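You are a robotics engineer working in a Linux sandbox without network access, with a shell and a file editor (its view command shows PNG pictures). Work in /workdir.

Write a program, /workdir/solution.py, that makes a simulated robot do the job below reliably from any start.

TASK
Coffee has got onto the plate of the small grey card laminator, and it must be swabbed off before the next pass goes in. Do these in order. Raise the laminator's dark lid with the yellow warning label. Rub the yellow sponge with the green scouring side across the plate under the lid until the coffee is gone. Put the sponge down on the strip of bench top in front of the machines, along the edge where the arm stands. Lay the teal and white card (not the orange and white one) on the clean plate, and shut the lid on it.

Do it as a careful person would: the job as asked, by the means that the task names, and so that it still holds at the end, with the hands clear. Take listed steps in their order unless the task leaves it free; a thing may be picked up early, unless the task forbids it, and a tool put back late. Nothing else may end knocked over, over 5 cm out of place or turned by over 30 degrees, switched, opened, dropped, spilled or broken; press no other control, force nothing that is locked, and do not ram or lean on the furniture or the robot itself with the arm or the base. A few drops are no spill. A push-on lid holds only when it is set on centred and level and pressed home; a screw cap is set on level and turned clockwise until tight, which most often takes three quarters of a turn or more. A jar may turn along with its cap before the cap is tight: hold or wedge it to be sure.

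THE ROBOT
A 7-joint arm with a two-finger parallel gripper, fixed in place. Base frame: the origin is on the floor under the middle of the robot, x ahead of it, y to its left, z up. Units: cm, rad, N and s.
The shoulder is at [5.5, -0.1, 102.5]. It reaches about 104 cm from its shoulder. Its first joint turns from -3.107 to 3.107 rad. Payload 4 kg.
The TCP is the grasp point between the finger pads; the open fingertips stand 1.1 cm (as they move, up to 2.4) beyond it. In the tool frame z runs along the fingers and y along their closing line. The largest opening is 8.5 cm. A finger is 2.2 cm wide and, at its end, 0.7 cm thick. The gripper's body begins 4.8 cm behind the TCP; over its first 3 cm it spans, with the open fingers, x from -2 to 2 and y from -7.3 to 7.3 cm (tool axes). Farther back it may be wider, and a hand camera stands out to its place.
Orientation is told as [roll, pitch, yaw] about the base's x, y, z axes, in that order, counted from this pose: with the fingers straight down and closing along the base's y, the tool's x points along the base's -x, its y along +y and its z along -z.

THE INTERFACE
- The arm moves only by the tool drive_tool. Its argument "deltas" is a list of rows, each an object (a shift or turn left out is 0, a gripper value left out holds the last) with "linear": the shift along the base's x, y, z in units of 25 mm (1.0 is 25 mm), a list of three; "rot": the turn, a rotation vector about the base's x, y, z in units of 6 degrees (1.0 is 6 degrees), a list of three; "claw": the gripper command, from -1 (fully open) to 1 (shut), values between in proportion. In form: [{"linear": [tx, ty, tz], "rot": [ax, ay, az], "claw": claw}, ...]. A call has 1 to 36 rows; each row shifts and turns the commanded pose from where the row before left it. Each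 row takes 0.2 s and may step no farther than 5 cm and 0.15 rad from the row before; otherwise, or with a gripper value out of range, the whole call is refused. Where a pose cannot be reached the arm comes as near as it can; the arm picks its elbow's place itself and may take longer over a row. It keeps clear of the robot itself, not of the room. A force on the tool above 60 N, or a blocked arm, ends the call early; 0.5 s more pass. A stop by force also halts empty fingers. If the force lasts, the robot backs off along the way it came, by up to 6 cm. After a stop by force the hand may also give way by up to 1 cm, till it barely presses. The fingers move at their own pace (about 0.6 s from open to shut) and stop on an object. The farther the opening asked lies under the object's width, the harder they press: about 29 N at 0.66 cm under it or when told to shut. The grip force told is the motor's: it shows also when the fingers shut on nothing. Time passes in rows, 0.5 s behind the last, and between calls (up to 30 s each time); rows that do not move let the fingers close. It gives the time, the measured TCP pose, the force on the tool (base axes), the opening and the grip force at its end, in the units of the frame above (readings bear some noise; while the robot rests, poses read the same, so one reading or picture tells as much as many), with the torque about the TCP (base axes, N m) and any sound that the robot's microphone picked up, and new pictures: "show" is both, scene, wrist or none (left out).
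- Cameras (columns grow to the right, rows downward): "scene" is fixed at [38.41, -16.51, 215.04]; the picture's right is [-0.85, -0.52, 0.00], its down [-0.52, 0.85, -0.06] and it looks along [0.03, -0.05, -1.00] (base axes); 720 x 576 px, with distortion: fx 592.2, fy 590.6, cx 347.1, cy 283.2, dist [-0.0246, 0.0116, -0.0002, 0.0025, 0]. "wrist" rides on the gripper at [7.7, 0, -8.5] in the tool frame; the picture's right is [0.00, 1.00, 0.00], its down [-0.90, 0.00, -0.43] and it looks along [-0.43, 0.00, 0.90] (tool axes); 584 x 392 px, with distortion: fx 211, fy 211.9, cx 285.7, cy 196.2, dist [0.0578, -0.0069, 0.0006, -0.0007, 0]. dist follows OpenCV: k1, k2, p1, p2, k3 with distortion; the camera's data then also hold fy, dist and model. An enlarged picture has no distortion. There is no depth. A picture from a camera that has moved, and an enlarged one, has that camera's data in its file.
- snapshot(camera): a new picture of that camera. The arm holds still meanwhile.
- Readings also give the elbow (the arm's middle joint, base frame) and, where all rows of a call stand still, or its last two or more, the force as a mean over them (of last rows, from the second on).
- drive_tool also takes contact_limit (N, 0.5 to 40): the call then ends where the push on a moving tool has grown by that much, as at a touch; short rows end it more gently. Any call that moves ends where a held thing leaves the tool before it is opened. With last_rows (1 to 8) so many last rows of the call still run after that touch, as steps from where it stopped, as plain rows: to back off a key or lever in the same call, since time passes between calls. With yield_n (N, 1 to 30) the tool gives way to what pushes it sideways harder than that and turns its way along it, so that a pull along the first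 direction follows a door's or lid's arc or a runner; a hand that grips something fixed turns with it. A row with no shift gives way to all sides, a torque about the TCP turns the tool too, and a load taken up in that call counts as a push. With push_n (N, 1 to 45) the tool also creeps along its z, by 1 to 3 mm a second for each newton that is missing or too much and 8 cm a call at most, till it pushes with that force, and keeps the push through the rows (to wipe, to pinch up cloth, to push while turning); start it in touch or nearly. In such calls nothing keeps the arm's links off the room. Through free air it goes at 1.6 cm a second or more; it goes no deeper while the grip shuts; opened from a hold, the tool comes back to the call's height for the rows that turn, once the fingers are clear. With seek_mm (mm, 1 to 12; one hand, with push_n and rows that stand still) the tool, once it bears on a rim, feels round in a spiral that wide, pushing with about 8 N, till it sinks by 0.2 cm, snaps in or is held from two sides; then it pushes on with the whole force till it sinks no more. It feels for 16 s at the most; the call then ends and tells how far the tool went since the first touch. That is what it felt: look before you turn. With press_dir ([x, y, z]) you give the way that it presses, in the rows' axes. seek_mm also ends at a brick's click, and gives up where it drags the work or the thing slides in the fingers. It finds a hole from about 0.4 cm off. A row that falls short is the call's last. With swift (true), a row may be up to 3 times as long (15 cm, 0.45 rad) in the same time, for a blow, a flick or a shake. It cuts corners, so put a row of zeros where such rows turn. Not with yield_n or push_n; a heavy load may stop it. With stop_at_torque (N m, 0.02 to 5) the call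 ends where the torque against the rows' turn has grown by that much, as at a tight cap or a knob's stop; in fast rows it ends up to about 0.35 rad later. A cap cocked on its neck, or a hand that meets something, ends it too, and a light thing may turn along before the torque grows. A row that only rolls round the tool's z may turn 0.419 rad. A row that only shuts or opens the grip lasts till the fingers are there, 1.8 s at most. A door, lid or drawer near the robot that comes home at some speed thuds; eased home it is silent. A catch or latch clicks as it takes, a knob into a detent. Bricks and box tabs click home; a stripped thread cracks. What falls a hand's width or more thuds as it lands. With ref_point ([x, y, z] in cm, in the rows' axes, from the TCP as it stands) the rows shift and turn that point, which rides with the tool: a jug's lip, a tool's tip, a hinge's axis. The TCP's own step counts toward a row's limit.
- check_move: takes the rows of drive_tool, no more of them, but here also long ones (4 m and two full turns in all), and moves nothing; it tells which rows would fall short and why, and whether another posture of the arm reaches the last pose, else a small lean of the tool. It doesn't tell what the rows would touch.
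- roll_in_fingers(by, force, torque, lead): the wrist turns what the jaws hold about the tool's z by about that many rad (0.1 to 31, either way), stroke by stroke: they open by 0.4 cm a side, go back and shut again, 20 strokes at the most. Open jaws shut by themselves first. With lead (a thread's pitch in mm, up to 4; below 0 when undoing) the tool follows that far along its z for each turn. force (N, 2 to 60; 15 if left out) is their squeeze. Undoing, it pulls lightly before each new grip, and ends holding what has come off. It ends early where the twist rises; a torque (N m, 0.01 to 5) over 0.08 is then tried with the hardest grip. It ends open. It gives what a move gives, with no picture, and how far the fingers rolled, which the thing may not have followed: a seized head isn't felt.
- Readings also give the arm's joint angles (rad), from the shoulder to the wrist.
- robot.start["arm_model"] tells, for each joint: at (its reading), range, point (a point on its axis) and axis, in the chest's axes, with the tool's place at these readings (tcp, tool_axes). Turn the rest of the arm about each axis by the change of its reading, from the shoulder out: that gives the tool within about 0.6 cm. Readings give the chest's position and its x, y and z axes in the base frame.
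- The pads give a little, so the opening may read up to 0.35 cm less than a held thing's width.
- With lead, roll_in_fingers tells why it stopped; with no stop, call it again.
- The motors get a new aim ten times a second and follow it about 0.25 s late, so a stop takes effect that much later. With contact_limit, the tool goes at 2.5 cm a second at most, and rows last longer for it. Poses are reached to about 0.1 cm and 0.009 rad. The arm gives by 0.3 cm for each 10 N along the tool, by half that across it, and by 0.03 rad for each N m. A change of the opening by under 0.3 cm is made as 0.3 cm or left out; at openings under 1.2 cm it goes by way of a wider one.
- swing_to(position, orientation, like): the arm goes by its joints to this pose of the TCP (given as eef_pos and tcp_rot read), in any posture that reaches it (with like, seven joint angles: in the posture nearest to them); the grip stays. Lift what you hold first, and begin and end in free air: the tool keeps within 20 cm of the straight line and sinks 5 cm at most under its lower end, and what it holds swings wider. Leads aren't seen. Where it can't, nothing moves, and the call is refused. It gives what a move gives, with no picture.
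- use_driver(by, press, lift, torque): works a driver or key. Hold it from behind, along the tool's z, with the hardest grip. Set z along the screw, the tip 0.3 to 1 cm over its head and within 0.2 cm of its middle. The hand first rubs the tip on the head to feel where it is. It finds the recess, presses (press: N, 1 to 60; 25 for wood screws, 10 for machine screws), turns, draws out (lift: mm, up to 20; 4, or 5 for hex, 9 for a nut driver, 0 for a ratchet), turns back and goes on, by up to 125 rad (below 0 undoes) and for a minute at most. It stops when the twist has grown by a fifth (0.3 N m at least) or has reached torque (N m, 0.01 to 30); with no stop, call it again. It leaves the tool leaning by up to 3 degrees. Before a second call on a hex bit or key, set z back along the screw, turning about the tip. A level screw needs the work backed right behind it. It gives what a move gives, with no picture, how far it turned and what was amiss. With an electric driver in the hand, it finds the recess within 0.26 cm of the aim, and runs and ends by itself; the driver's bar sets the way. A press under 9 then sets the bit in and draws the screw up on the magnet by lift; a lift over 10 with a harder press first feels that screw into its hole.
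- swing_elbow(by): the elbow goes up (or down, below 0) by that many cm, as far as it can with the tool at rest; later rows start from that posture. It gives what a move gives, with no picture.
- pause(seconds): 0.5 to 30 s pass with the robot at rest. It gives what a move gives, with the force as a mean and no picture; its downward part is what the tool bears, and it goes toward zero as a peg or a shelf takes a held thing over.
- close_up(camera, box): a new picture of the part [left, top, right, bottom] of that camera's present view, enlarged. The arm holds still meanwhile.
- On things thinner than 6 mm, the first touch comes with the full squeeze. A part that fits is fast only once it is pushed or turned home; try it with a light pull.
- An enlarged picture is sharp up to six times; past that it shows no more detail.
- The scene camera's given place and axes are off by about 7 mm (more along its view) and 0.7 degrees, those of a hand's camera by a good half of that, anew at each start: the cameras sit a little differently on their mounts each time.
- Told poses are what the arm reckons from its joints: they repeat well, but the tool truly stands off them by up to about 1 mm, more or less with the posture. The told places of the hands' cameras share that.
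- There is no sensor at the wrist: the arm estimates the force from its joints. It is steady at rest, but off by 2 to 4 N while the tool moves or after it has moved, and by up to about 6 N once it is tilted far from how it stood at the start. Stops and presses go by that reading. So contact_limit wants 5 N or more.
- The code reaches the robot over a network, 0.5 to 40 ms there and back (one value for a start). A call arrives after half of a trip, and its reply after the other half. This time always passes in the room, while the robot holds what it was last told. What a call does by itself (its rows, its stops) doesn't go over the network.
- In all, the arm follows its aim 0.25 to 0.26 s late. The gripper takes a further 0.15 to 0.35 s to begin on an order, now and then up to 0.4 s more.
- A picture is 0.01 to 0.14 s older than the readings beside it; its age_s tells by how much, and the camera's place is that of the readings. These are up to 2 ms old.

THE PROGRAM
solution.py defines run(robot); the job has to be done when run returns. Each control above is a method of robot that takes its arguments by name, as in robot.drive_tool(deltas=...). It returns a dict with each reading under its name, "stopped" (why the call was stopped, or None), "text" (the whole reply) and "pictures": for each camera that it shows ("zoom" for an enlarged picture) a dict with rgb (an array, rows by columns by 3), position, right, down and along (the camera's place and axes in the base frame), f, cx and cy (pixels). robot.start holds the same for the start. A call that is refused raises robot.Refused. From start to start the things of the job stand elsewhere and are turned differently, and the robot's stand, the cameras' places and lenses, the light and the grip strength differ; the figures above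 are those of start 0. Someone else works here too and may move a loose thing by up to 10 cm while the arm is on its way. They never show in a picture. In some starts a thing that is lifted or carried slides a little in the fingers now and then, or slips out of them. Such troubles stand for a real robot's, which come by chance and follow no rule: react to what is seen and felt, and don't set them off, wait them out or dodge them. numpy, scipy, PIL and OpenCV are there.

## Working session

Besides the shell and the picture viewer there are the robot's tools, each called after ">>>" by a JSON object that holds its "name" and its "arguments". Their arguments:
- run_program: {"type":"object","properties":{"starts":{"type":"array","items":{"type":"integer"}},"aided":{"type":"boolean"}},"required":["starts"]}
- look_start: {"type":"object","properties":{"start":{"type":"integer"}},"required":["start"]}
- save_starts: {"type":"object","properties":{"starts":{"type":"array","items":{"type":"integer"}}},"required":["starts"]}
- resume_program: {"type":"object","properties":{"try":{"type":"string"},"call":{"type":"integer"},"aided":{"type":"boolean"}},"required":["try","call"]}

Start 0 reads:
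time: 0.0
eef_pos: [6.8, -36.98, 124.61]
tcp_rot: [0.002, 0.0, 0.0]
contact_force: [0.0, 0.0, 0.0]
torque: [0.0, 0.0, 0.0]
width: 8.52
grip_force: 0.0
joint angles: [-1.354, 0.185, 0.274, 1.009, -0.052, 1.955, -1.536]
elbow: [7.11, -7.79, 143.82]
chest position: [0.01, -0.01, 102.49]
chest axes: [[1.0, 0.0002, 0.0], [-0.0002, 1.0, 0.0], [0.0, 0.0, 1.0]]
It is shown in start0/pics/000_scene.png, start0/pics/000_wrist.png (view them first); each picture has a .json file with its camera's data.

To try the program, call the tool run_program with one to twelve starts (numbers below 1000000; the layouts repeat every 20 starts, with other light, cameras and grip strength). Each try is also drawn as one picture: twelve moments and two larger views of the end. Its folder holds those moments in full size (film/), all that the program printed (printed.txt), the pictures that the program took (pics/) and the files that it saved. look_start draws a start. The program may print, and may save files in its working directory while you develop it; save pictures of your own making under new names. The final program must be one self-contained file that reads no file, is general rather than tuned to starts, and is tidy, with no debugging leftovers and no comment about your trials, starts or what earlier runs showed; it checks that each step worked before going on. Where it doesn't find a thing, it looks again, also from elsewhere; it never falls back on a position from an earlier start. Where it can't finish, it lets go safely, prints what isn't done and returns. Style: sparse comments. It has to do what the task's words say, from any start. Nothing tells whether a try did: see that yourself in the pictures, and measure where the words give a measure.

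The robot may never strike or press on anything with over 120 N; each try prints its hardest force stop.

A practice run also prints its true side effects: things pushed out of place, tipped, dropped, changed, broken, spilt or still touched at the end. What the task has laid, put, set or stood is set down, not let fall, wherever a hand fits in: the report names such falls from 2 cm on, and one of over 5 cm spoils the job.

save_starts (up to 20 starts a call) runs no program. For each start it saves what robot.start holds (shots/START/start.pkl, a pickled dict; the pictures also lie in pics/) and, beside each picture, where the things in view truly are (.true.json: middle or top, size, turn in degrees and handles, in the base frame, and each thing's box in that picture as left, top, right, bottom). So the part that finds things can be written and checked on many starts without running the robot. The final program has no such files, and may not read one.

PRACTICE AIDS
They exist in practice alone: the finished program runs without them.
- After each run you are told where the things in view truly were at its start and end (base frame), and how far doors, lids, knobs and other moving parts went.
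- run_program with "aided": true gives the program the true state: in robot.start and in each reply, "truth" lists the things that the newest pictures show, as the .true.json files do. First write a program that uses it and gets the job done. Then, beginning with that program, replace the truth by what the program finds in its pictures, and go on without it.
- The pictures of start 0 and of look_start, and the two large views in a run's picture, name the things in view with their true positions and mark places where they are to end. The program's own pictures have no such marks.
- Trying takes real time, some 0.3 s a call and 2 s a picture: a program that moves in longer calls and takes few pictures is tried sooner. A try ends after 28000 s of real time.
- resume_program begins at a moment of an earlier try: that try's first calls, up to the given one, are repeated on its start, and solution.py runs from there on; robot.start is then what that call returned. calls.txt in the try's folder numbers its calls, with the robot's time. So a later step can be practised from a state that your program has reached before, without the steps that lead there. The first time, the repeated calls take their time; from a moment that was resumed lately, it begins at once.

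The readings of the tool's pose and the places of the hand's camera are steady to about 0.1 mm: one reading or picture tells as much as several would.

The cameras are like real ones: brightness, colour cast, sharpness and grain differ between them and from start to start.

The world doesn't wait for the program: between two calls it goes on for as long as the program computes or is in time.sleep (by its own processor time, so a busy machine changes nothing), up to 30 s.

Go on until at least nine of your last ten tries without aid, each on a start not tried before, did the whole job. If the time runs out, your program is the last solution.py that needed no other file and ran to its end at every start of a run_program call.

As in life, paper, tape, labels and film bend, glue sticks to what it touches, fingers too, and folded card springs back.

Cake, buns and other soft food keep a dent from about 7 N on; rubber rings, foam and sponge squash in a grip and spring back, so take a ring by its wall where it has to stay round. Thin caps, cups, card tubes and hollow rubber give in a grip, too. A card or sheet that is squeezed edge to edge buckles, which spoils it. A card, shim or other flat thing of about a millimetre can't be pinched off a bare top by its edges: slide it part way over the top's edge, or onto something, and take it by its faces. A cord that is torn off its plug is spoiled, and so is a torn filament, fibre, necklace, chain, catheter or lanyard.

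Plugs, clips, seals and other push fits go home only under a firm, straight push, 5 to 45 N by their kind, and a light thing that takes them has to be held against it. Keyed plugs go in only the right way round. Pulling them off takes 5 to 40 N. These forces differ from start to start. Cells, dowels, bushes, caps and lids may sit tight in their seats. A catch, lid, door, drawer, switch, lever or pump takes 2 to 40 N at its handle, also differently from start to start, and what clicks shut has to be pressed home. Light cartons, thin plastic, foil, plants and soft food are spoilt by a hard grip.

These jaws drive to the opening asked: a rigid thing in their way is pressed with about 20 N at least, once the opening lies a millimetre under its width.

```bash
cd /workdir; ls -laR . | head -50; cat start0/pics/*.json; nproc; free -g; python3 -c "import cv2, numpy, scipy; print(cv2.__version__, numpy.__version__, scipy.__version__)"
```

```text
.:
total 16
drwxr-xr-x  4 agent agent 4096 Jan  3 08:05 .
drwxr-xr-x 22 root  root  4096 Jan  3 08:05 ..
drwxr-xr-x  2 agent agent 4096 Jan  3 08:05 pics
drwxr-xr-x  3 agent agent 4096 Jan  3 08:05 start0

./pics:
total 8
drwxr-xr-x 2 agent agent 4096 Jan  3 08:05 .
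drwxr-xr-x 4 agent agent 4096 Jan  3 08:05 ..

./start0:
total 12
drwxr-xr-x 3 agent agent 4096 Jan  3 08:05 .
drwxr-xr-x 4 agent agent 4096 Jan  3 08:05 ..
drwxr-xr-x 2 agent agent 4096 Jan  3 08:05 pics

./start0/pics:
total 920
drwxr-xr-x 2 agent agent   4096 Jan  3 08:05 .
drwxr-xr-x 3 agent agent   4096 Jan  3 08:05 ..
-rw-r--r-- 1 agent agent    275 Jan  1  1970 000_scene.json
-rw-r--r-- 1 agent agent 542356 Jan  1  1970 000_scene.png
-rw-r--r-- 1 agent agent    275 Jan  1  1970 000_wrist.json
-rw-r--r-- 1 agent agent 380901 Jan  1  1970 000_wrist.png
{"position": [38.41, -16.51, 215.04], "right": [-0.852, -0.5236, 0.0], "down": [-0.5227, 0.8506, -0.0562], "along": [0.0294, -0.0478, -0.9984], "f": 592.2, "cx": 347.1, "cy": 283.2, "fy": 590.6, "dist": [-0.0246, 0.0116, -0.0002, 0.0025, 0], "model": "radial", "age_s": 0.09}{"position": [-0.93, -37.05, 133.02], "right": [0.0014, 1.0, -0.0004], "down": [0.9025, -0.0011, 0.4307], "along": [0.4307, -0.0009, -0.9025], "f": 211.0, "cx": 285.7, "cy": 196.2, "fy": 211.9, "dist": [0.0578, -0.0069, 0.0006, -0.0007, 0], "model": "radial", "age_s": 0.076}2
               total        used        free      shared  buff/cache   available
Mem:               3           0           3           0           0           3
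Swap:              0           0           0
4.12.0 2.3.5 1.16.1
```

View /workdir/start0/pics/000_scene.png

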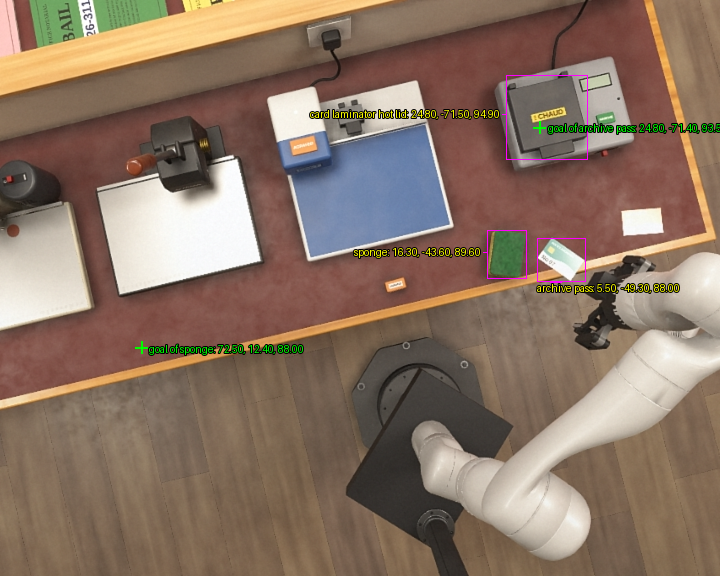

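View /workdir/start0/pics/000_wrist.png

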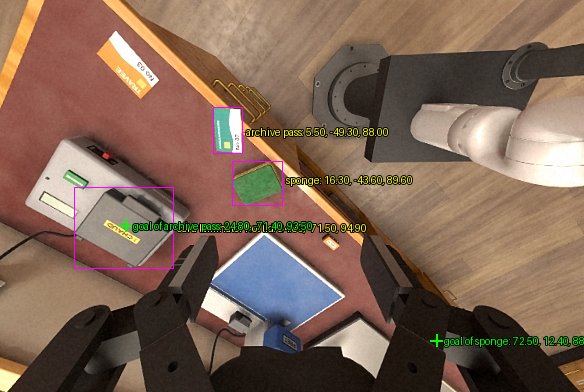

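>>> {"name": "save_starts", "arguments": {"starts": [0,1,2,3,4,5,6,7,8,9,10,11,12,13,14,15,16,17,18,19]}}

```text
shots/0: start.pkl, pics/000_scene.true.json, pics/000_wrist.true.json
shots/1: start.pkl, pics/000_scene.true.json, pics/000_wrist.true.json
shots/2: start.pkl, pics/000_scene.true.json, pics/000_wrist.true.json
shots/3: start.pkl, pics/000_scene.true.json, pics/000_wrist.true.json
shots/4: start.pkl, pics/000_scene.true.json, pics/000_wrist.true.json
shots/5: start.pkl, pics/000_scene.true.json, pics/000_wrist.true.json
shots/6: start.pkl, pics/000_scene.true.json, pics/000_wrist.true.json
shots/7: start.pkl, pics/000_scene.true.json, pics/000_wrist.true.json
shots/8: start.pkl, pics/000_scene.true.json, pics/000_wrist.true.json
shots/9: start.pkl, pics/000_scene.true.json, pics/000_wrist.true.json
shots/10: start.pkl, pics/000_scene.true.json, pics/000_wrist.true.json
shots/11: start.pkl, pics/000_scene.true.json, pics/000_wrist.true.json
shots/12: start.pkl, pics/000_scene.true.json, pics/000_wrist.true.json
shots/13: start.pkl, pics/000_scene.true.json, pics/000_wrist.true.json
shots/14: start.pkl, pics/000_scene.true.json, pics/000_wrist.true.json
shots/15: start.pkl, pics/000_scene.true.json, pics/000_wrist.true.json
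shots/16: start.pkl, pics/000_scene.true.json, pics/000_wrist.true.json
shots/17: start.pkl, pics/000_scene.true.json, pics/000_wrist.true.json
shots/18: start.pkl, pics/000_scene.true.json, pics/000_wrist.true.json
shots/19: start.pkl, pics/000_scene.true.json, pics/000_wrist.true.json
```

```bash
cd /workdir; ls -R shots/0; cat shots/0/pics/*.true.json; python3 -c "
import pickle
d=pickle.load(open('shots/0/start.pkl','rb'))
for k,v in d.items():
    if k=='pictures':
        for c,p in v.items():
            print(c,{a:(b if a!='rgb' else b.shape) for a,b in p.items()})
    else: print(k,v)
"
```

```text
shots/0:
pics
start.pkl

shots/0/pics:
000_scene.json
000_scene.png
000_scene.true.json
000_wrist.json
000_wrist.png
000_wrist.true.json
{"time_s": 0.0, "things": [{"name": "card laminator hot lid", "centre": [24.8, -71.5, 94.9], "handles": [[19.4, -66.0, 95.5]], "moves": "turns", "axis": [0.71, 0.71, 0.0], "pivot": [29.7, -76.4, 95.9], "now": -0.0, "shut_open": [0.0, 95.0], "box": [506, 75, 587, 159]}, {"name": "sponge", "centre": [16.3, -43.6, 89.6], "corners": [[20.9, -46.5, 88.3], [17.3, -38.3, 90.9], [11.8, -40.7, 88.3], [15.4, -48.9, 88.3]], "top_z": 91.2, "box": [487, 230, 526, 278]}, {"name": "binding bench front", "top": [72.5, 12.4, 88.0], "size": [240.0, 13.0], "yaw": -135.0}, {"name": "archive pass", "centre": [5.5, -49.3, 88.0], "size": [8.6, 5.4, 0.1], "yaw": 176.0, "tilt": 0, "foot_top_z": [88.0, 88.1], "box": [537, 238, 585, 281]}, {"name": "laminator plate", "top": [24.8, -71.4, 93.5], "size": [10.4, 9.0], "yaw": -135.0}]}{"time_s": 0.0, "things": [{"name": "card laminator hot lid", "centre": [24.8, -71.5, 94.9], "handles": [[19.4, -66.0, 95.5]], "moves": "turns", "axis": [0.71, 0.71, 0.0], "pivot": [29.7, -76.4, 95.9], "now": -0.0, "shut_open": [0.0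, 95.0], "box": [74, 187, 173, 268]}, {"name": "sponge", "centre": [16.3, -43.6, 89.6], "corners": [[20.9, -46.5, 88.3], [17.3, -38.3, 90.9], [11.8, -40.7, 88.3], [15.4, -48.9, 88.3]], "top_z": 91.2, "box": [232, 161, 282, 205]}, {"name": "binding bench front", "top": [72.5, 12.4, 88.0], "size": [240.0, 13.0], "yaw": -135.0}, {"name": "archive pass", "centre": [5.5, -49.3, 88.0], "size": [8.6, 5.4, 0.1], "yaw": 176.0, "tilt": 0, "foot_top_z": [88.0, 88.1], "box": [213, 107, 242, 153]}, {"name": "laminator plate", "top": [24.8, -71.4, 93.5], "size": [10.4, 9.0], "yaw": -135.0}]}stopped None
text time: 0.0
eef_pos: [6.8, -36.98, 124.61]
tcp_rot: [0.002, 0.0, 0.0]
contact_force: [0.0, 0.0, 0.0]
torque: [0.0, 0.0, 0.0]
width: 8.52
grip_force: 0.0
joint angles: [-1.354, 0.185, 0.274, 1.009, -0.052, 1.955, -1.536]
elbow: [7.11, -7.79, 143.82]
chest position: [0.01, -0.01, 102.49]
chest axes: [[1.0, 0.0002, 0.0], [-0.0002, 1.0, 0.0], [0.0, 0.0, 1.0]]
time 0.0
eef_pos [6.8, -36.98, 124.61]
tcp_rot [0.002, 0.0, 0.0]
contact_force [0.0, 0.0, 0.0]
torque [0.0, 0.0, 0.0]
width 8.52
grip_force 0.0
joint angles [-1.354, 0.185, 0.274, 1.009, -0.052, 1.955, -1.536]
elbow [7.11, -7.79, 143.82]
chest position [0.01, -0.01, 102.49]
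chest axes [[1.0, 0.0002, 0.0], [-0.0002, 1.0, 0.0], [0.0, 0.0, 1.0]]
scene {'position': array([ 38.41, -16.51, 215.04]), 'right': array([-0.852 , -0.5236,  0.    ]), 'down': array([-0.5227,  0.8506, -0.0562]), 'along': array([ 0.0294, -0.0478, -0.9984]), 'f': 592.2, 'cx': 347.1, 'cy': 283.2, 'fy': 590.6, 'dist': array([-0.0246,  0.0116, -0.0002,  0.0025,  0.    ]), 'model': 'radial', 'age_s': 0.09, 'rgb': (576, 720, 3)}
wrist {'position': array([ -0.93, -37.05, 133.02]), 'right': array([ 1.4e-03,  1.0e+00, -4.0e-04]), 'down': array([ 0.9025, -0.0011,  0.4307]), 'along': array([ 4.307e-01, -9.000e-04, -9.025e-01]), 'f': 211.0, 'cx': 285.7, 'cy': 196.2, 'fy': 211.9, 'dist': array([ 0.0578, -0.0069,  0.0006, -0.0007,  0.    ]), 'model': 'radial', 'age_s': 0.076, 'rgb': (392, 584, 3)}
arm_model {'at': [-1.3549, 0.18466, 0.27471, 1.00897, -0.05306, 1.95512, -1.53641], 'range': [[-3.05433, 3.05433], [-2.19911, 2.19911], [-3.05433, 3.05433], [0.03491, 2.53073], [-3.05433, 3.05433], [-2.04204, 2.04204], [-3.05433, 3.05433]], 'point': [[6.0, 0.0, -12.84], [5.47, -0.12, 0.0], [5.68, -4.02, 20.68], [7.14, -7.83, 41.33], [7.12, -27.18, 49.09], [6.8, -37.0, 53.06], [6.8, -36.99, 36.31]], 'axis': [[0.0, 0.0, 1.0], [0.9768, 0.2142, 0.0], [-0.0393, 0.1793, -0.983], [0.9973, -0.0543, -0.0498], [0.0318, 0.9269, -0.3741], [0.9994, -0.0345, -0.0006], [0.0006, -0.0009, 1.0]], 'slides': [False, False, False, False, False, False, False], 'tcp': [6.8, -36.97, 22.11], 'tool_axes': [[-1.0, 0.0001, 0.0006], [0.0001, 1.0, 0.0009], [-0.0006, 0.0009, -1.0]]}
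```

```bash
cd /workdir; python3 -c "
import pickle,json
for s in range(20):
    d=pickle.load(open(f'shots/{s}/start.pkl','rb'))
    print('==',s,d['eef_pos'],d['tcp_rot'],d['chest position'],d['joint angles'],d['pictures']['scene']['position'],d['pictures']['scene']['along'],d['pictures']['scene']['f'],d['pictures']['wrist']['f'])
    T={}
    for c in ('scene','wrist'):
        for t in json.load(open(f'shots/{s}/pics/000_{c}.true.json'))['things']:
            t.pop('box',None); T[t['name']]=t
    for t in T.values(): print('   ',t)
"
python3 -c "
import cv2,numpy as np
for k in range(5):
    ims=[cv2.imread(f'/workdir/shots/{s}/pics/000_scene.png') for s in range(4*k,4*k+4)]
    cv2.imwrite(f'/workdir/pics/m{k}.png',np.vstack([np.hstack(ims[:2]),np.hstack(ims[2:])]))
"
```

```text
== 0 [6.8, -36.98, 124.61] [0.002, 0.0, 0.0] [0.01, -0.01, 102.49] [-1.354, 0.185, 0.274, 1.009, -0.052, 1.955, -1.536] [ 38.41 -16.51 215.04] [ 0.0294 -0.0478 -0.9984] 592.2 211.0
    {'name': 'card laminator hot lid', 'centre': [24.8, -71.5, 94.9], 'handles': [[19.4, -66.0, 95.5]], 'moves': 'turns', 'axis': [0.71, 0.71, 0.0], 'pivot': [29.7, -76.4, 95.9], 'now': -0.0, 'shut_open': [0.0, 95.0]}
    {'name': 'sponge', 'centre': [16.3, -43.6, 89.6], 'corners': [[20.9, -46.5, 88.3], [17.3, -38.3, 90.9], [11.8, -40.7, 88.3], [15.4, -48.9, 88.3]], 'top_z': 91.2}
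    {'name': 'binding bench front', 'top': [72.5, 12.4, 88.0], 'size': [240.0, 13.0], 'yaw': -135.0}
    {'name': 'archive pass', 'centre': [5.5, -49.3, 88.0], 'size': [8.6, 5.4, 0.1], 'yaw': 176.0, 'tilt': 0, 'foot_top_z': [88.0, 88.1]}
    {'name': 'laminator plate', 'top': [24.8, -71.4, 93.5], 'size': [10.4, 9.0], 'yaw': -135.0}
== 1 [31.16, -21.12, 121.33] [0.0, 0.002, 0.0] [0.0, -0.01, 102.49] [-0.227, 0.051, 0.517, 1.276, -0.024, 1.824, -2.405] [ 31.87 -15.02 215.59] [-0.0265  0.0108 -0.9996] 491.3 211.0
    {'name': 'card laminator hot lid', 'centre': [21.3, -68.0, 94.9], 'handles': [[15.9, -62.5, 95.5]], 'moves': 'turns', 'axis': [0.71, 0.71, 0.0], 'pivot': [26.2, -72.8, 95.9], 'now': -0.0, 'shut_open': [0.0, 95.0]}
    {'name': 'sponge', 'centre': [13.7, -36.2, 89.6], 'corners': [[19.1, -36.3, 88.3], [15.9, -31.3, 88.3], [8.3, -36.1, 90.9], [11.6, -41.1, 88.3]], 'top_z': 91.2}
    {'name': 'binding bench front', 'top': [68.9, 15.9, 88.0], 'size': [240.0, 13.0], 'yaw': -135.0}
    {'name': 'archive pass', 'centre': [8.2, -53.6, 88.0], 'size': [8.6, 5.4, 0.1], 'yaw': -106.0, 'tilt': 0, 'foot_top_z': [88.0, 88.1]}
    {'name': 'laminator plate', 'top': [21.2, -67.9, 93.5], 'size': [10.4, 9.0], 'yaw': -135.0}
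    {'name': 'staple cartridge', 'centre': [29.3, -22.3, 88.9], 'size': [4.2, 2.2, 1.8], 'yaw': -133.0, 'tilt': 0, 'foot_top_z': [88.0, 89.8]}
    {'name': 'electric stapler staple key', 'centre': [59.4, -35.3, 100.8], 'handles': [[59.4, -35.3, 101.0]], 'moves': 'slides', 'axis': [0.0, 0.0, -1.0], 'now': -0.0, 'shut_open': [0.0, 0.2]}
    {'name': 'electric stapler', 'centre': [48.1, -39.6, 94.2], 'size': [32.0, 33.0, 12.5], 'yaw': -135.0, 'tilt': 0, 'foot_top_z': [88.0, 100.5]}
    {'name': 'cancelling perforator lever', 'centre': [74.4, -16.4, 122.0], 'handles': [[73.0, -15.0, 127.5]], 'moves': 'turns', 'axis': [-0.71, -0.71, 0.0], 'pivot': [78.5, -20.5, 106.4], 'now': -0.0, 'shut_open': [0.0, 52.0]}
== 2 [3.23, -37.45, 124.57] [0.0, 0.0, 0.0] [0.01, -0.0, 102.48] [-1.492, 0.199, 0.222, 0.99, -0.047, 1.957, -1.449] [ 64.45 -29.42 212.8 ] [-0.3043  0.0429 -0.9516] 490.9 211.0
    {'name': 'card laminator hot lid', 'centre': [17.8, -78.6, 94.9], 'handles': [[12.3, -73.1, 95.5]], 'moves': 'turns', 'axis': [0.71, 0.71, 0.0], 'pivot': [22.6, -83.4, 95.9], 'now': -0.0, 'shut_open': [0.0, 95.0]}
    {'name': 'sponge', 'centre': [12.8, -55.4, 89.6], 'corners': [[18.0, -56.9, 88.3], [12.3, -50.0, 89.7], [7.6, -53.8, 88.3], [13.4, -60.7, 88.3]], 'top_z': 91.2}
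    {'name': 'binding bench front', 'top': [65.4, 5.3, 88.0], 'size': [240.0, 13.0], 'yaw': -135.0}
    {'name': 'archive pass', 'centre': [7.8, -47.5, 88.0], 'size': [8.6, 5.4, 0.1], 'yaw': -159.0, 'tilt': 0, 'foot_top_z': [88.0, 88.1]}
    {'name': 'laminator plate', 'top': [17.7, -78.5, 93.5], 'size': [10.4, 9.0], 'yaw': -135.0}
    {'name': 'staple cartridge', 'centre': [25.8, -32.9, 88.9], 'size': [4.2, 2.2, 1.8], 'yaw': -133.0, 'tilt': 0, 'foot_top_z': [88.0, 89.8]}
== 3 [35.01, -13.79, 121.39] [-0.002, 0.0, 0.004] [0.02, 0.01, 102.48] [0.002, 0.028, 0.471, 1.293, -0.012, 1.82, -2.672] [ 39.39 -39.05 214.75] [-0.0194  0.1208 -0.9925] 451.4 211.0
    {'name': 'card laminator hot lid', 'centre': [21.3, -75.0, 94.9], 'handles': [[15.9, -69.6, 95.5]], 'moves': 'turns', 'axis': [0.71, 0.71, 0.0], 'pivot': [26.2, -79.9, 95.9], 'now': -0.0, 'shut_open': [0.0, 95.0]}
    {'name': 'sponge', 'centre': [19.3, -40.8, 89.6], 'corners': [[19.0, -46.2, 89.7], [24.4, -39.1, 88.3], [19.6, -35.4, 89.7], [14.2, -42.5, 90.9]], 'top_z': 91.2}
    {'name': 'binding bench front', 'top': [68.9, 8.9, 88.0], 'size': [240.0, 13.0], 'yaw': -135.0}
    {'name': 'archive pass', 'centre': [4.0, -53.6, 88.0], 'size': [8.6, 5.4, 0.1], 'yaw': -59.0, 'tilt': 0, 'foot_top_z': [88.0, 88.1]}
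    {'name': 'laminator plate', 'top': [21.2, -74.9, 93.5], 'size': [10.4, 9.0], 'yaw': -135.0}
    {'name': 'staple cartridge', 'centre': [29.4, -29.3, 88.9], 'size': [4.2, 2.2, 1.8], 'yaw': -133.0, 'tilt': 0, 'foot_top_z': [88.0, 89.8]}
    {'name': 'cancelling perforator lever', 'centre': [74.4, -23.5, 122.0], 'handles': [[73.0, -22.1, 127.5]], 'moves': 'turns', 'axis': [-0.71, -0.71, 0.0], 'pivot': [78.5, -27.6, 106.4], 'now': -0.0, 'shut_open': [0.0, 52.0]}
    {'name': 'electric stapler staple key', 'centre': [59.4, -42.4, 100.8], 'handles': [[59.4, -42.4, 101.0]], 'moves': 'slides', 'axis': [0.0, 0.0, -1.0], 'now': -0.0, 'shut_open': [0.0, 0.2]}
== 4 [11.57, -35.81, 121.43] [0.0, 0.0, 0.0] [0.0, -0.02, 102.47] [-1.157, 0.136, 0.328, 1.175, -0.045, 1.836, -1.67] [ 41.26  -6.82 214.05] [-0.0464 -0.1373 -0.9894] 372.4 211.0
    {'name': 'card laminator hot lid', 'centre': [21.3, -75.0, 94.9], 'handles': [[15.9, -69.6, 95.5]], 'moves': 'turns', 'axis': [0.71, 0.71, 0.0], 'pivot': [26.2, -79.9, 95.9], 'now': -0.0, 'shut_open': [0.0, 95.0]}
    {'name': 'sponge', 'centre': [17.7, -43.3, 89.6], 'corners': [[20.1, -48.1, 88.3], [21.2, -39.2, 88.3], [15.2, -38.5, 89.7], [14.2, -47.4, 90.9]], 'top_z': 91.2}
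    {'name': 'binding bench front', 'top': [68.9, 8.9, 88.0], 'size': [240.0, 13.0], 'yaw': -135.0}
    {'name': 'archive pass', 'centre': [10.2, -60.4, 88.0], 'size': [8.6, 5.4, 0.1], 'yaw': 127.0, 'tilt': 0, 'foot_top_z': [88.0, 88.1]}
    {'name': 'laminator plate', 'top': [21.2, -74.9, 93.5], 'size': [10.4, 9.0], 'yaw': -135.0}
    {'name': 'staple cartridge', 'centre': [29.4, -29.3, 88.9], 'size': [4.2, 2.2, 1.8], 'yaw': -133.0, 'tilt': 0, 'foot_top_z': [88.0, 89.8]}
== 5 [7.94, -36.72, 124.69] [0.0, 0.0, 0.0] [-0.01, -0.02, 102.48] [-1.384, 0.18, 0.19, 1.009, -0.037, 1.957, -1.585] [ 57.72 -18.46 214.58] [-0.1694 -0.005  -0.9855] 514.5 211.0
    {'name': 'card laminator hot lid', 'centre': [24.8, -71.5, 94.9], 'handles': [[19.4, -66.0, 95.5]], 'moves': 'turns', 'axis': [0.71, 0.71, 0.0], 'pivot': [29.7, -76.4, 95.9], 'now': -0.0, 'shut_open': [0.0, 95.0]}
    {'name': 'sponge', 'centre': [20.0, -41.2, 89.6], 'corners': [[21.8, -46.3, 90.9], [25.4, -41.5, 88.3], [18.2, -36.1, 88.3], [14.6, -40.9, 89.7]], 'top_z': 91.2}
    {'name': 'binding bench front', 'top': [72.5, 12.4, 88.0], 'size': [240.0, 13.0], 'yaw': -135.0}
    {'name': 'archive pass', 'centre': [1.4, -54.7, 88.0], 'size': [8.6, 5.4, 0.1], 'yaw': 179.0, 'tilt': 0, 'foot_top_z': [88.0, 88.1]}
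    {'name': 'laminator plate', 'top': [24.8, -71.4, 93.5], 'size': [10.4, 9.0], 'yaw': -135.0}
    {'name': 'staple cartridge', 'centre': [32.9, -25.8, 88.9], 'size': [4.2, 2.2, 1.8], 'yaw': -133.0, 'tilt': 0, 'foot_top_z': [88.0, 89.8]}
== 6 [23.84, -29.08, 121.42] [0.0, 0.0, 0.0] [0.0, -0.0, 102.5] [-0.688, 0.084, 0.386, 1.237, -0.031, 1.827, -2.077] [ 63.34 -12.76 214.22] [-0.1619  0.1288 -0.9784] 455.6 211.0
    {'name': 'card laminator hot lid', 'centre': [68.1, -43.0, 94.9], 'handles': [[60.4, -43.0, 95.5]], 'moves': 'turns', 'axis': [0.0, 1.0, 0.0], 'pivot': [75.0, -43.0, 95.9], 'now': -0.0, 'shut_open': [0.0, 95.0]}
    {'name': 'sponge', 'centre': [49.2, -31.7, 89.6], 'corners': [[53.9, -29.0, 88.3], [48.5, -26.4, 88.3], [44.5, -34.4, 89.7], [49.9, -37.0, 88.3]], 'top_z': 91.2}
    {'name': 'binding bench front', 'top': [42.5, 50.0, 88.0], 'size': [240.0, 13.0], 'yaw': -90.0}
    {'name': 'archive pass', 'centre': [43.4, -47.6, 88.0], 'size': [8.6, 5.4, 0.1], 'yaw': -65.0, 'tilt': 0, 'foot_top_z': [88.0, 88.1]}
    {'name': 'laminator plate', 'top': [68.0, -43.0, 93.5], 'size': [10.4, 9.0], 'yaw': -90.0}
    {'name': 'staple cartridge', 'centre': [41.5, -5.0, 88.9], 'size': [4.2, 2.2, 1.8], 'yaw': -88.0, 'tilt': 0, 'foot_top_z': [88.0, 89.8]}
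== 7 [11.53, -35.77, 121.34] [0.004, -0.002, 0.0] [0.01, -0.0, 102.47] [-1.203, 0.138, 0.274, 1.175, -0.04, 1.836, -1.677] [ 61.67 -35.15 213.24] [-0.2652  0.1146 -0.9573] 478.2 211.0
    {'name': 'card laminator hot lid', 'centre': [21.3, -75.0, 94.9], 'handles': [[15.8, -69.6, 95.5]], 'moves': 'turns', 'axis': [0.71, 0.71, 0.0], 'pivot': [26.2, -79.9, 95.9], 'now': -0.0, 'shut_open': [0.0, 95.0]}
    {'name': 'sponge', 'centre': [16.1, -51.1, 89.6], 'corners': [[21.5, -50.8, 88.3], [18.0, -46.0, 88.3], [10.7, -51.3, 89.7], [14.3, -56.1, 88.3]], 'top_z': 91.2}
    {'name': 'binding bench front', 'top': [68.9, 8.8, 88.0], 'size': [240.0, 13.0], 'yaw': -135.0}
    {'name': 'archive pass', 'centre': [6.9, -54.7, 88.0], 'size': [8.6, 5.4, 0.1], 'yaw': -166.0, 'tilt': 0, 'foot_top_z': [88.0, 88.1]}
    {'name': 'laminator plate', 'top': [21.2, -75.0, 93.5], 'size': [10.4, 9.0], 'yaw': -135.0}
    {'name': 'staple cartridge', 'centre': [29.3, -29.3, 88.9], 'size': [4.2, 2.2, 1.8], 'yaw': -133.0, 'tilt': 0, 'foot_top_z': [88.0, 89.8]}
== 8 [37.67, 0.81, 121.42] [0.001, -0.002, 0.0] [0.01, 0.02, 102.46] [1.929, -0.407, 1.272, 1.318, 0.414, 1.918, 2.609] [ 50.06  -8.62 217.56] [-0.0838  0.0866 -0.9927] 419.4 211.0
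    {'name': 'card laminator hot lid', 'centre': [68.1, -43.0, 94.9], 'handles': [[60.4, -43.0, 95.5]], 'moves': 'turns', 'axis': [0.0, 1.0, 0.0], 'pivot': [75.0, -43.0, 95.9], 'now': -0.0, 'shut_open': [0.0, 95.0]}
    {'name': 'sponge', 'centre': [45.9, -35.5, 89.6], 'corners': [[50.5, -38.4, 88.3], [50.3, -32.4, 89.7], [41.3, -32.7, 90.9], [41.5, -38.6, 89.7]], 'top_z': 91.2}
    {'name': 'binding bench front', 'top': [42.5, 50.0, 88.0], 'size': [240.0, 13.0], 'yaw': -90.0}
    {'name': 'archive pass', 'centre': [45.8, -51.4, 88.0], 'size': [8.6, 5.4, 0.1], 'yaw': 161.0, 'tilt': 0, 'foot_top_z': [88.0, 88.1]}
    {'name': 'laminator plate', 'top': [68.0, -43.0, 93.5], 'size': [10.4, 9.0], 'yaw': -90.0}
    {'name': 'staple cartridge', 'centre': [41.5, -5.0, 88.9], 'size': [4.2, 2.2, 1.8], 'yaw': -88.0, 'tilt': 0, 'foot_top_z': [88.0, 89.8]}
    {'name': 'electric stapler staple key', 'centre': [72.0, 7.0, 100.8], 'handles': [[72.0, 7.0, 101.0]], 'moves': 'slides', 'axis': [0.0, 0.0, -1.0], 'now': -0.0, 'shut_open': [0.0, 0.2]}
    {'name': 'cancelling perforator lever', 'centre': [69.3, 31.0, 122.0], 'handles': [[67.3, 31.0, 127.5]], 'moves': 'turns', 'axis': [0.0, -1.0, 0.0], 'pivot': [75.0, 31.0, 106.4], 'now': -0.0, 'shut_open': [0.0, 52.0]}
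    {'name': 'electric stapler', 'centre': [67.0, -4.0, 94.2], 'size': [32.0, 33.0, 12.5], 'yaw': -90.0, 'tilt': 0, 'foot_top_z': [88.0, 100.5]}
== 9 [33.89, -16.34, 121.39] [-0.002, 0.0, 0.002] [0.02, -0.01, 102.48] [-0.093, 0.035, 0.471, 1.288, -0.016, 1.822, -2.581] [ 22.87 -26.18 213.19] [ 0.1524 -0.0306 -0.9878] 477.0 211.0
    {'name': 'card laminator hot lid', 'centre': [24.8, -78.6, 94.9], 'handles': [[19.4, -73.1, 95.5]], 'moves': 'turns', 'axis': [0.71, 0.71, 0.0], 'pivot': [29.7, -83.4, 95.9], 'now': -0.0, 'shut_open': [0.0, 95.0]}
    {'name': 'sponge', 'centre': [19.9, -47.7, 89.6], 'corners': [[23.9, -51.4, 88.3], [24.9, -45.5, 89.7], [16.0, -43.9, 90.9], [15.0, -49.8, 88.3]], 'top_z': 91.2}
    {'name': 'binding bench front', 'top': [72.5, 5.3, 88.0], 'size': [240.0, 13.0], 'yaw': -135.0}
    {'name': 'archive pass', 'centre': [17.3, -56.1, 88.0], 'size': [8.6, 5.4, 0.1], 'yaw': 9.0, 'tilt': 0, 'foot_top_z': [88.0, 88.1]}
    {'name': 'laminator plate', 'top': [24.8, -78.5, 93.5], 'size': [10.4, 9.0], 'yaw': -135.0}
    {'name': 'staple cartridge', 'centre': [32.9, -32.9, 88.9], 'size': [4.2, 2.2, 1.8], 'yaw': -133.0, 'tilt': 0, 'foot_top_z': [88.0, 89.8]}
== 10 [22.38, -30.21, 124.29] [0.0, 0.002, 0.0] [0.0, 0.01, 102.47] [-0.764, 0.113, 0.382, 1.108, -0.044, 1.929, -2.012] [ 50.27 -17.4  214.55] [-0.0873 -0.0263 -0.9958] 552.4 211.0
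    {'name': 'card laminator hot lid', 'centre': [24.8, -71.5, 94.9], 'handles': [[19.4, -66.0, 95.5]], 'moves': 'turns', 'axis': [0.71, 0.71, 0.0], 'pivot': [29.7, -76.4, 95.9], 'now': -0.0, 'shut_open': [0.0, 95.0]}
    {'name': 'sponge', 'centre': [23.2, -35.6, 89.6], 'corners': [[23.4, -41.0, 89.7], [28.1, -33.4, 90.9], [23.0, -30.2, 89.7], [18.3, -37.9, 88.3]], 'top_z': 91.2}
    {'name': 'binding bench front', 'top': [72.5, 12.4, 88.0], 'size': [240.0, 13.0], 'yaw': -135.0}
    {'name': 'archive pass', 'centre': [16.6, -49.3, 88.0], 'size': [8.6, 5.4, 0.1], 'yaw': 83.0, 'tilt': 0, 'foot_top_z': [88.0, 88.1]}
    {'name': 'laminator plate', 'top': [24.8, -71.4, 93.5], 'size': [10.4, 9.0], 'yaw': -135.0}
    {'name': 'staple cartridge', 'centre': [32.9, -25.8, 88.9], 'size': [4.2, 2.2, 1.8], 'yaw': -133.0, 'tilt': 0, 'foot_top_z': [88.0, 89.8]}
== 11 [27.99, -25.13, 121.4] [0.0, 0.0, 0.0] [0.01, -0.01, 102.48] [-0.48, 0.065, 0.417, 1.258, -0.026, 1.826, -2.25] [ 31.02 -32.16 216.69] [ 0.0745  0.0208 -0.997 ] 550.7 211.0
    {'name': 'card laminator hot lid', 'centre': [24.8, -78.6, 94.9], 'handles': [[19.4, -73.1, 95.5]], 'moves': 'turns', 'axis': [0.71, 0.71, 0.0], 'pivot': [29.7, -83.4, 95.9], 'now': -0.0, 'shut_open': [0.0, 95.0]}
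    {'name': 'sponge', 'centre': [21.8, -48.7, 89.6], 'corners': [[27.2, -48.6, 90.9], [23.8, -43.7, 88.3], [16.5, -48.9, 88.3], [19.9, -53.8, 89.7]], 'top_z': 91.2}
    {'name': 'binding bench front', 'top': [72.5, 5.3, 88.0], 'size': [240.0, 13.0], 'yaw': -135.0}
    {'name': 'archive pass', 'centre': [-0.8, -65.5, 88.0], 'size': [8.6, 5.4, 0.1], 'yaw': -50.0, 'tilt': 0, 'foot_top_z': [88.0, 88.1]}
    {'name': 'laminator plate', 'top': [24.7, -78.5, 93.5], 'size': [10.4, 9.0], 'yaw': -135.0}
    {'name': 'staple cartridge', 'centre': [32.9, -32.9, 88.9], 'size': [4.2, 2.2, 1.8], 'yaw': -133.0, 'tilt': 0, 'foot_top_z': [88.0, 89.8]}
== 12 [11.69, -35.85, 121.45] [-0.003, 0.0, 0.0] [0.01, -0.0, 102.48] [-1.154, 0.136, 0.326, 1.175, -0.045, 1.834, -1.676] [ 43.5   -3.02 216.84] [-0.1677  0.011  -0.9858] 476.2 211.0
    {'name': 'card laminator hot lid', 'centre': [63.1, -43.0, 94.9], 'handles': [[55.4, -43.0, 95.5]], 'moves': 'turns', 'axis': [0.0, 1.0, 0.0], 'pivot': [70.0, -43.0, 95.9], 'now': -0.0, 'shut_open': [0.0, 95.0]}
    {'name': 'sponge', 'centre': [33.6, -13.8, 89.6], 'corners': [[36.8, -9.4, 89.7], [30.8, -9.2, 90.9], [30.5, -18.2, 90.9], [36.4, -18.4, 88.3]], 'top_z': 91.2}
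    {'name': 'binding bench front', 'top': [37.5, 50.0, 88.0], 'size': [240.0, 13.0], 'yaw': -90.0}
    {'name': 'archive pass', 'centre': [32.8, -42.7, 88.0], 'size': [8.6, 5.4, 0.1], 'yaw': -97.0, 'tilt': 0, 'foot_top_z': [88.0, 88.1]}
    {'name': 'laminator plate', 'top': [63.0, -43.0, 93.5], 'size': [10.4, 9.0], 'yaw': -90.0}
== 13 [35.49, -29.21, 121.41] [0.0, 0.0, 0.0] [0.02, -0.01, 102.49] [-0.796, 0.278, -0.019, 0.99, 0.005, 1.874, -2.363] [ 19.96 -52.31 209.26] [ 0.0972  0.2782 -0.9556] 420.2 211.0
    {'name': 'card laminator hot lid', 'centre': [24.8, -71.5, 94.9], 'handles': [[19.4, -66.0, 95.5]], 'moves': 'turns', 'axis': [0.71, 0.71, 0.0], 'pivot': [29.7, -76.4, 95.9], 'now': -0.0, 'shut_open': [0.0, 95.0]}
    {'name': 'sponge', 'centre': [18.5, -40.2, 89.6], 'corners': [[22.2, -44.1, 88.3], [20.8, -35.3, 89.7], [14.9, -36.2, 90.9], [16.3, -45.1, 88.3]], 'top_z': 91.2}
    {'name': 'binding bench front', 'top': [72.5, 12.4, 88.0], 'size': [240.0, 13.0], 'yaw': -135.0}
    {'name': 'archive pass', 'centre': [4.6, -58.8, 88.0], 'size': [8.6, 5.4, 0.1], 'yaw': -78.0, 'tilt': 0, 'foot_top_z': [88.0, 88.1]}
    {'name': 'laminator plate', 'top': [24.8, -71.4, 93.5], 'size': [10.4, 9.0], 'yaw': -135.0}
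    {'name': 'staple cartridge', 'centre': [32.9, -25.8, 88.9], 'size': [4.2, 2.2, 1.8], 'yaw': -133.0, 'tilt': 0, 'foot_top_z': [88.0, 89.8]}
    {'name': 'electric stapler staple key', 'centre': [62.9, -38.9, 100.8], 'handles': [[62.9, -38.9, 101.0]], 'moves': 'slides', 'axis': [0.0, 0.0, -1.0], 'now': -0.0, 'shut_open': [0.0, 0.2]}
    {'name': 'electric stapler', 'centre': [51.6, -43.1, 94.2], 'size': [32.0, 33.0, 12.5], 'yaw': -135.0, 'tilt': 0, 'foot_top_z': [88.0, 100.5]}
    {'name': 'electric stapler magazine cover', 'centre': [58.8, -50.3, 92.8], 'handles': [[57.6, -49.1, 92.7]], 'moves': 'turns', 'axis': [0.71, 0.71, 0.0], 'pivot': [61.0, -52.5, 93.1], 'now': -0.0, 'shut_open': [0.0, 95.0]}
    {'name': 'cancelling perforator lever', 'centre': [78.0, -20.0, 122.0], 'handles': [[76.6, -18.6, 127.5]], 'moves': 'turns', 'axis': [-0.71, -0.71, 0.0], 'pivot': [82.0, -24.0, 106.4], 'now': -0.0, 'shut_open': [0.0, 52.0]}
== 14 [36.63, -8.65, 121.42] [0.0, 0.0, 0.0] [0.01, -0.01, 102.48] [0.065, 0.024, 0.36, 1.297, -0.009, 1.822, -2.85] [ 29.01   2.78 216.67] [ 0.049   0.0393 -0.998 ] 480.6 211.0
    {'name': 'card laminator hot lid', 'centre': [63.1, -38.0, 94.9], 'handles': [[55.4, -38.0, 95.5]], 'moves': 'turns', 'axis': [0.0, 1.0, 0.0], 'pivot': [70.0, -38.0, 95.9], 'now': -0.0, 'shut_open': [0.0, 95.0]}
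    {'name': 'sponge', 'centre': [40.4, -30.3, 89.6], 'corners': [[45.4, -28.4, 89.7], [36.7, -26.4, 90.9], [35.3, -32.2, 89.7], [44.1, -34.3, 88.3]], 'top_z': 91.2}
    {'name': 'binding bench front', 'top': [37.5, 55.0, 88.0], 'size': [240.0, 13.0], 'yaw': -90.0}
    {'name': 'archive pass', 'centre': [39.8, -44.6, 88.0], 'size': [8.6, 5.4, 0.1], 'yaw': -77.0, 'tilt': 0, 'foot_top_z': [88.0, 88.1]}
    {'name': 'laminator plate', 'top': [63.0, -38.0, 93.5], 'size': [10.4, 9.0], 'yaw': -90.0}
    {'name': 'staple cartridge', 'centre': [36.5, 0.0, 88.9], 'size': [4.2, 2.2, 1.8], 'yaw': -88.0, 'tilt': 0, 'foot_top_z': [88.0, 89.8]}
    {'name': 'electric stapler staple key', 'centre': [67.0, 12.0, 100.8], 'handles': [[67.0, 12.0, 101.0]], 'moves': 'slides', 'axis': [0.0, 0.0, -1.0], 'now': -0.0, 'shut_open': [0.0, 0.2]}
    {'name': 'electric stapler', 'centre': [62.0, 1.0, 94.2], 'size': [32.0, 33.0, 12.5], 'yaw': -90.0, 'tilt': 0, 'foot_top_z': [88.0, 100.5]}
== 15 [1.71, -37.52, 121.36] [0.002, 0.0, 0.0] [-0.0, -0.02, 102.47] [-1.449, 0.178, 0.319, 1.127, -0.058, 1.847, -1.395] [ 33.21 -20.88 214.68] [ 0.0112 -0.004  -0.9999] 488.5 211.0
    {'name': 'card laminator hot lid', 'centre': [24.8, -71.5, 94.9], 'handles': [[19.4, -66.0, 95.5]], 'moves': 'turns', 'axis': [0.71, 0.71, 0.0], 'pivot': [29.7, -76.4, 95.9], 'now': -0.0, 'shut_open': [0.0, 95.0]}
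    {'name': 'sponge', 'centre': [25.8, -32.7, 89.6], 'corners': [[27.1, -38.0, 88.3], [30.2, -29.6, 89.7], [24.6, -27.5, 88.3], [21.4, -35.9, 88.3]], 'top_z': 91.2}
    {'name': 'binding bench front', 'top': [72.5, 12.4, 88.0], 'size': [240.0, 13.0], 'yaw': -135.0}
    {'name': 'archive pass', 'centre': [13.2, -55.1, 88.0], 'size': [8.6, 5.4, 0.1], 'yaw': -26.0, 'tilt': 0, 'foot_top_z': [88.0, 88.1]}
    {'name': 'laminator plate', 'top': [24.7, -71.4, 93.5], 'size': [10.4, 9.0], 'yaw': -135.0}
    {'name': 'shelf card', 'centre': [-5.3, -65.4, 88.0], 'size': [8.6, 5.4, 0.1], 'yaw': -144.0, 'tilt': 0, 'foot_top_z': [88.0, 88.1]}
== 16 [21.57, -30.82, 121.43] [0.0, 0.0, 0.0] [0.01, -0.0, 102.48] [-0.754, 0.094, 0.412, 1.227, -0.038, 1.829, -1.988] [ 81.17 -26.81 208.46] [-0.3764  0.0238 -0.9262] 502.9 211.0
    {'name': 'card laminator hot lid', 'centre': [24.8, -78.6, 94.9], 'handles': [[19.4, -73.1, 95.5]], 'moves': 'turns', 'axis': [0.71, 0.71, 0.0], 'pivot': [29.7, -83.4, 95.9], 'now': -0.0, 'shut_open': [0.0, 95.0]}
    {'name': 'sponge', 'centre': [27.2, -42.1, 89.6], 'corners': [[32.3, -43.9, 88.3], [27.0, -36.7, 90.9], [22.2, -40.2, 88.3], [27.4, -47.5, 88.3]], 'top_z': 91.2}
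    {'name': 'binding bench front', 'top': [72.5, 5.3, 88.0], 'size': [240.0, 13.0], 'yaw': -135.0}
    {'name': 'archive pass', 'centre': [11.6, -60.8, 88.0], 'size': [8.6, 5.4, 0.1], 'yaw': 124.0, 'tilt': 0, 'foot_top_z': [88.0, 88.1]}
    {'name': 'laminator plate', 'top': [24.8, -78.5, 93.5], 'size': [10.4, 9.0], 'yaw': -135.0}
    {'name': 'staple cartridge', 'centre': [32.9, -32.9, 88.9], 'size': [4.2, 2.2, 1.8], 'yaw': -133.0, 'tilt': 0, 'foot_top_z': [88.0, 89.8]}
== 17 [26.86, -26.3, 121.4] [0.0, 0.0, 0.0] [-0.0, -0.01, 102.47] [-0.506, 0.07, 0.447, 1.253, -0.031, 1.826, -2.196] [ 35.04 -37.78 213.78] [-0.0339  0.1717 -0.9846] 443.7 211.0
    {'name': 'card laminator hot lid', 'centre': [21.3, -68.0, 94.9], 'handles': [[15.9, -62.5, 95.5]], 'moves': 'turns', 'axis': [0.71, 0.71, 0.0], 'pivot': [26.2, -72.8, 95.9], 'now': -0.0, 'shut_open': [0.0, 95.0]}
    {'name': 'sponge', 'centre': [14.2, -35.0, 89.6], 'corners': [[13.8, -40.4, 88.3], [19.3, -33.3, 89.7], [14.6, -29.6, 90.9], [9.1, -36.7, 88.3]], 'top_z': 91.2}
    {'name': 'binding bench front', 'top': [68.9, 15.9, 88.0], 'size': [240.0, 13.0], 'yaw': -135.0}
    {'name': 'archive pass', 'centre': [5.7, -53.2, 88.0], 'size': [8.6, 5.4, 0.1], 'yaw': 14.0, 'tilt': 0, 'foot_top_z': [88.0, 88.1]}
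    {'name': 'laminator plate', 'top': [21.2, -67.9, 93.5], 'size': [10.4, 9.0], 'yaw': -135.0}
    {'name': 'staple cartridge', 'centre': [29.3, -22.3, 88.9], 'size': [4.2, 2.2, 1.8], 'yaw': -133.0, 'tilt': 0, 'foot_top_z': [88.0, 89.8]}
    {'name': 'electric stapler staple key', 'centre': [59.4, -35.3, 100.8], 'handles': [[59.4, -35.3, 101.0]], 'moves': 'slides', 'axis': [0.0, 0.0, -1.0], 'now': -0.0, 'shut_open': [0.0, 0.2]}
    {'name': 'electric stapler', 'centre': [48.1, -39.6, 94.2], 'size': [32.0, 33.0, 12.5], 'yaw': -135.0, 'tilt': 0, 'foot_top_z': [88.0, 100.5]}
== 18 [6.1, -37.1, 121.42] [-0.002, 0.0, 0.003] [-0.02, -0.01, 102.47] [-1.299, 0.159, 0.354, 1.15, -0.056, 1.841, -1.506] [ 37.41 -19.27 215.64] [-0.0438 -0.0553 -0.9975] 389.0 211.0
    {'name': 'card laminator hot lid', 'centre': [17.8, -78.6, 94.9], 'handles': [[12.3, -73.1, 95.5]], 'moves': 'turns', 'axis': [0.71, 0.71, 0.0], 'pivot': [22.6, -83.4, 95.9], 'now': -0.0, 'shut_open': [0.0, 95.0]}
    {'name': 'sponge', 'centre': [10.9, -59.4, 89.6], 'corners': [[15.4, -62.4, 88.3], [15.4, -56.4, 88.3], [6.4, -56.4, 89.7], [6.4, -62.4, 88.3]], 'top_z': 91.2}
    {'name': 'binding bench front', 'top': [65.4, 5.3, 88.0], 'size': [240.0, 13.0], 'yaw': -135.0}
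    {'name': 'archive pass', 'centre': [14.6, -43.3, 88.0], 'size': [8.6, 5.4, 0.1], 'yaw': -46.0, 'tilt': 0, 'foot_top_z': [88.0, 88.1]}
    {'name': 'laminator plate', 'top': [17.7, -78.5, 93.5], 'size': [10.4, 9.0], 'yaw': -135.0}
    {'name': 'staple cartridge', 'centre': [25.8, -32.9, 88.9], 'size': [4.2, 2.2, 1.8], 'yaw': -133.0, 'tilt': 0, 'foot_top_z': [88.0, 89.8]}
== 19 [28.82, -24.16, 124.45] [-0.002, -0.002, 0.0] [0.0, 0.0, 102.49] [-0.487, 0.082, 0.384, 1.136, -0.033, 1.927, -2.285] [ 21.65  -1.93 213.18] [ 0.1495 -0.1693 -0.9742] 522.7 211.0
    {'name': 'card laminator hot lid', 'centre': [17.8, -71.5, 94.9], 'handles': [[12.3, -66.0, 95.5]], 'moves': 'turns', 'axis': [0.71, 0.71, 0.0], 'pivot': [22.6, -76.4, 95.9], 'now': -0.0, 'shut_open': [0.0, 95.0]}
    {'name': 'sponge', 'centre': [12.0, -39.9, 89.6], 'corners': [[15.8, -43.7, 88.3], [13.9, -34.9, 89.7], [8.1, -36.2, 88.3], [10.0, -45.0, 88.3]], 'top_z': 91.2}
    {'name': 'binding bench front', 'top': [65.4, 12.4, 88.0], 'size': [240.0, 13.0], 'yaw': -135.0}
    {'name': 'archive pass', 'centre': [2.6, -45.5, 88.0], 'size': [8.6, 5.4, 0.1], 'yaw': -51.0, 'tilt': 0, 'foot_top_z': [88.0, 88.1]}
    {'name': 'laminator plate', 'top': [17.7, -71.4, 93.5], 'size': [10.4, 9.0], 'yaw': -135.0}
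    {'name': 'staple cartridge', 'centre': [25.8, -25.8, 88.9], 'size': [4.2, 2.2, 1.8], 'yaw': -133.0, 'tilt': 0, 'foot_top_z': [88.0, 89.8]}
    {'name': 'electric stapler staple key', 'centre': [55.9, -38.9, 100.8], 'handles': [[55.9, -38.9, 101.0]], 'moves': 'slides', 'axis': [0.0, 0.0, -1.0], 'now': -0.0, 'shut_open': [0.0, 0.2]}
    {'name': 'cancelling perforator lever', 'centre': [70.9, -20.0, 122.0], 'handles': [[69.5, -18.6, 127.5]], 'moves': 'turns', 'axis': [-0.71, -0.71, 0.0], 'pivot': [75.0, -24.0, 106.4], 'now': -0.0, 'shut_open': [0.0, 52.0]}
    {'name': 'electric stapler', 'centre': [44.6, -43.1, 94.2], 'size': [32.0, 33.0, 12.5], 'yaw': -135.0, 'tilt': 0, 'foot_top_z': [88.0, 100.5]}
```

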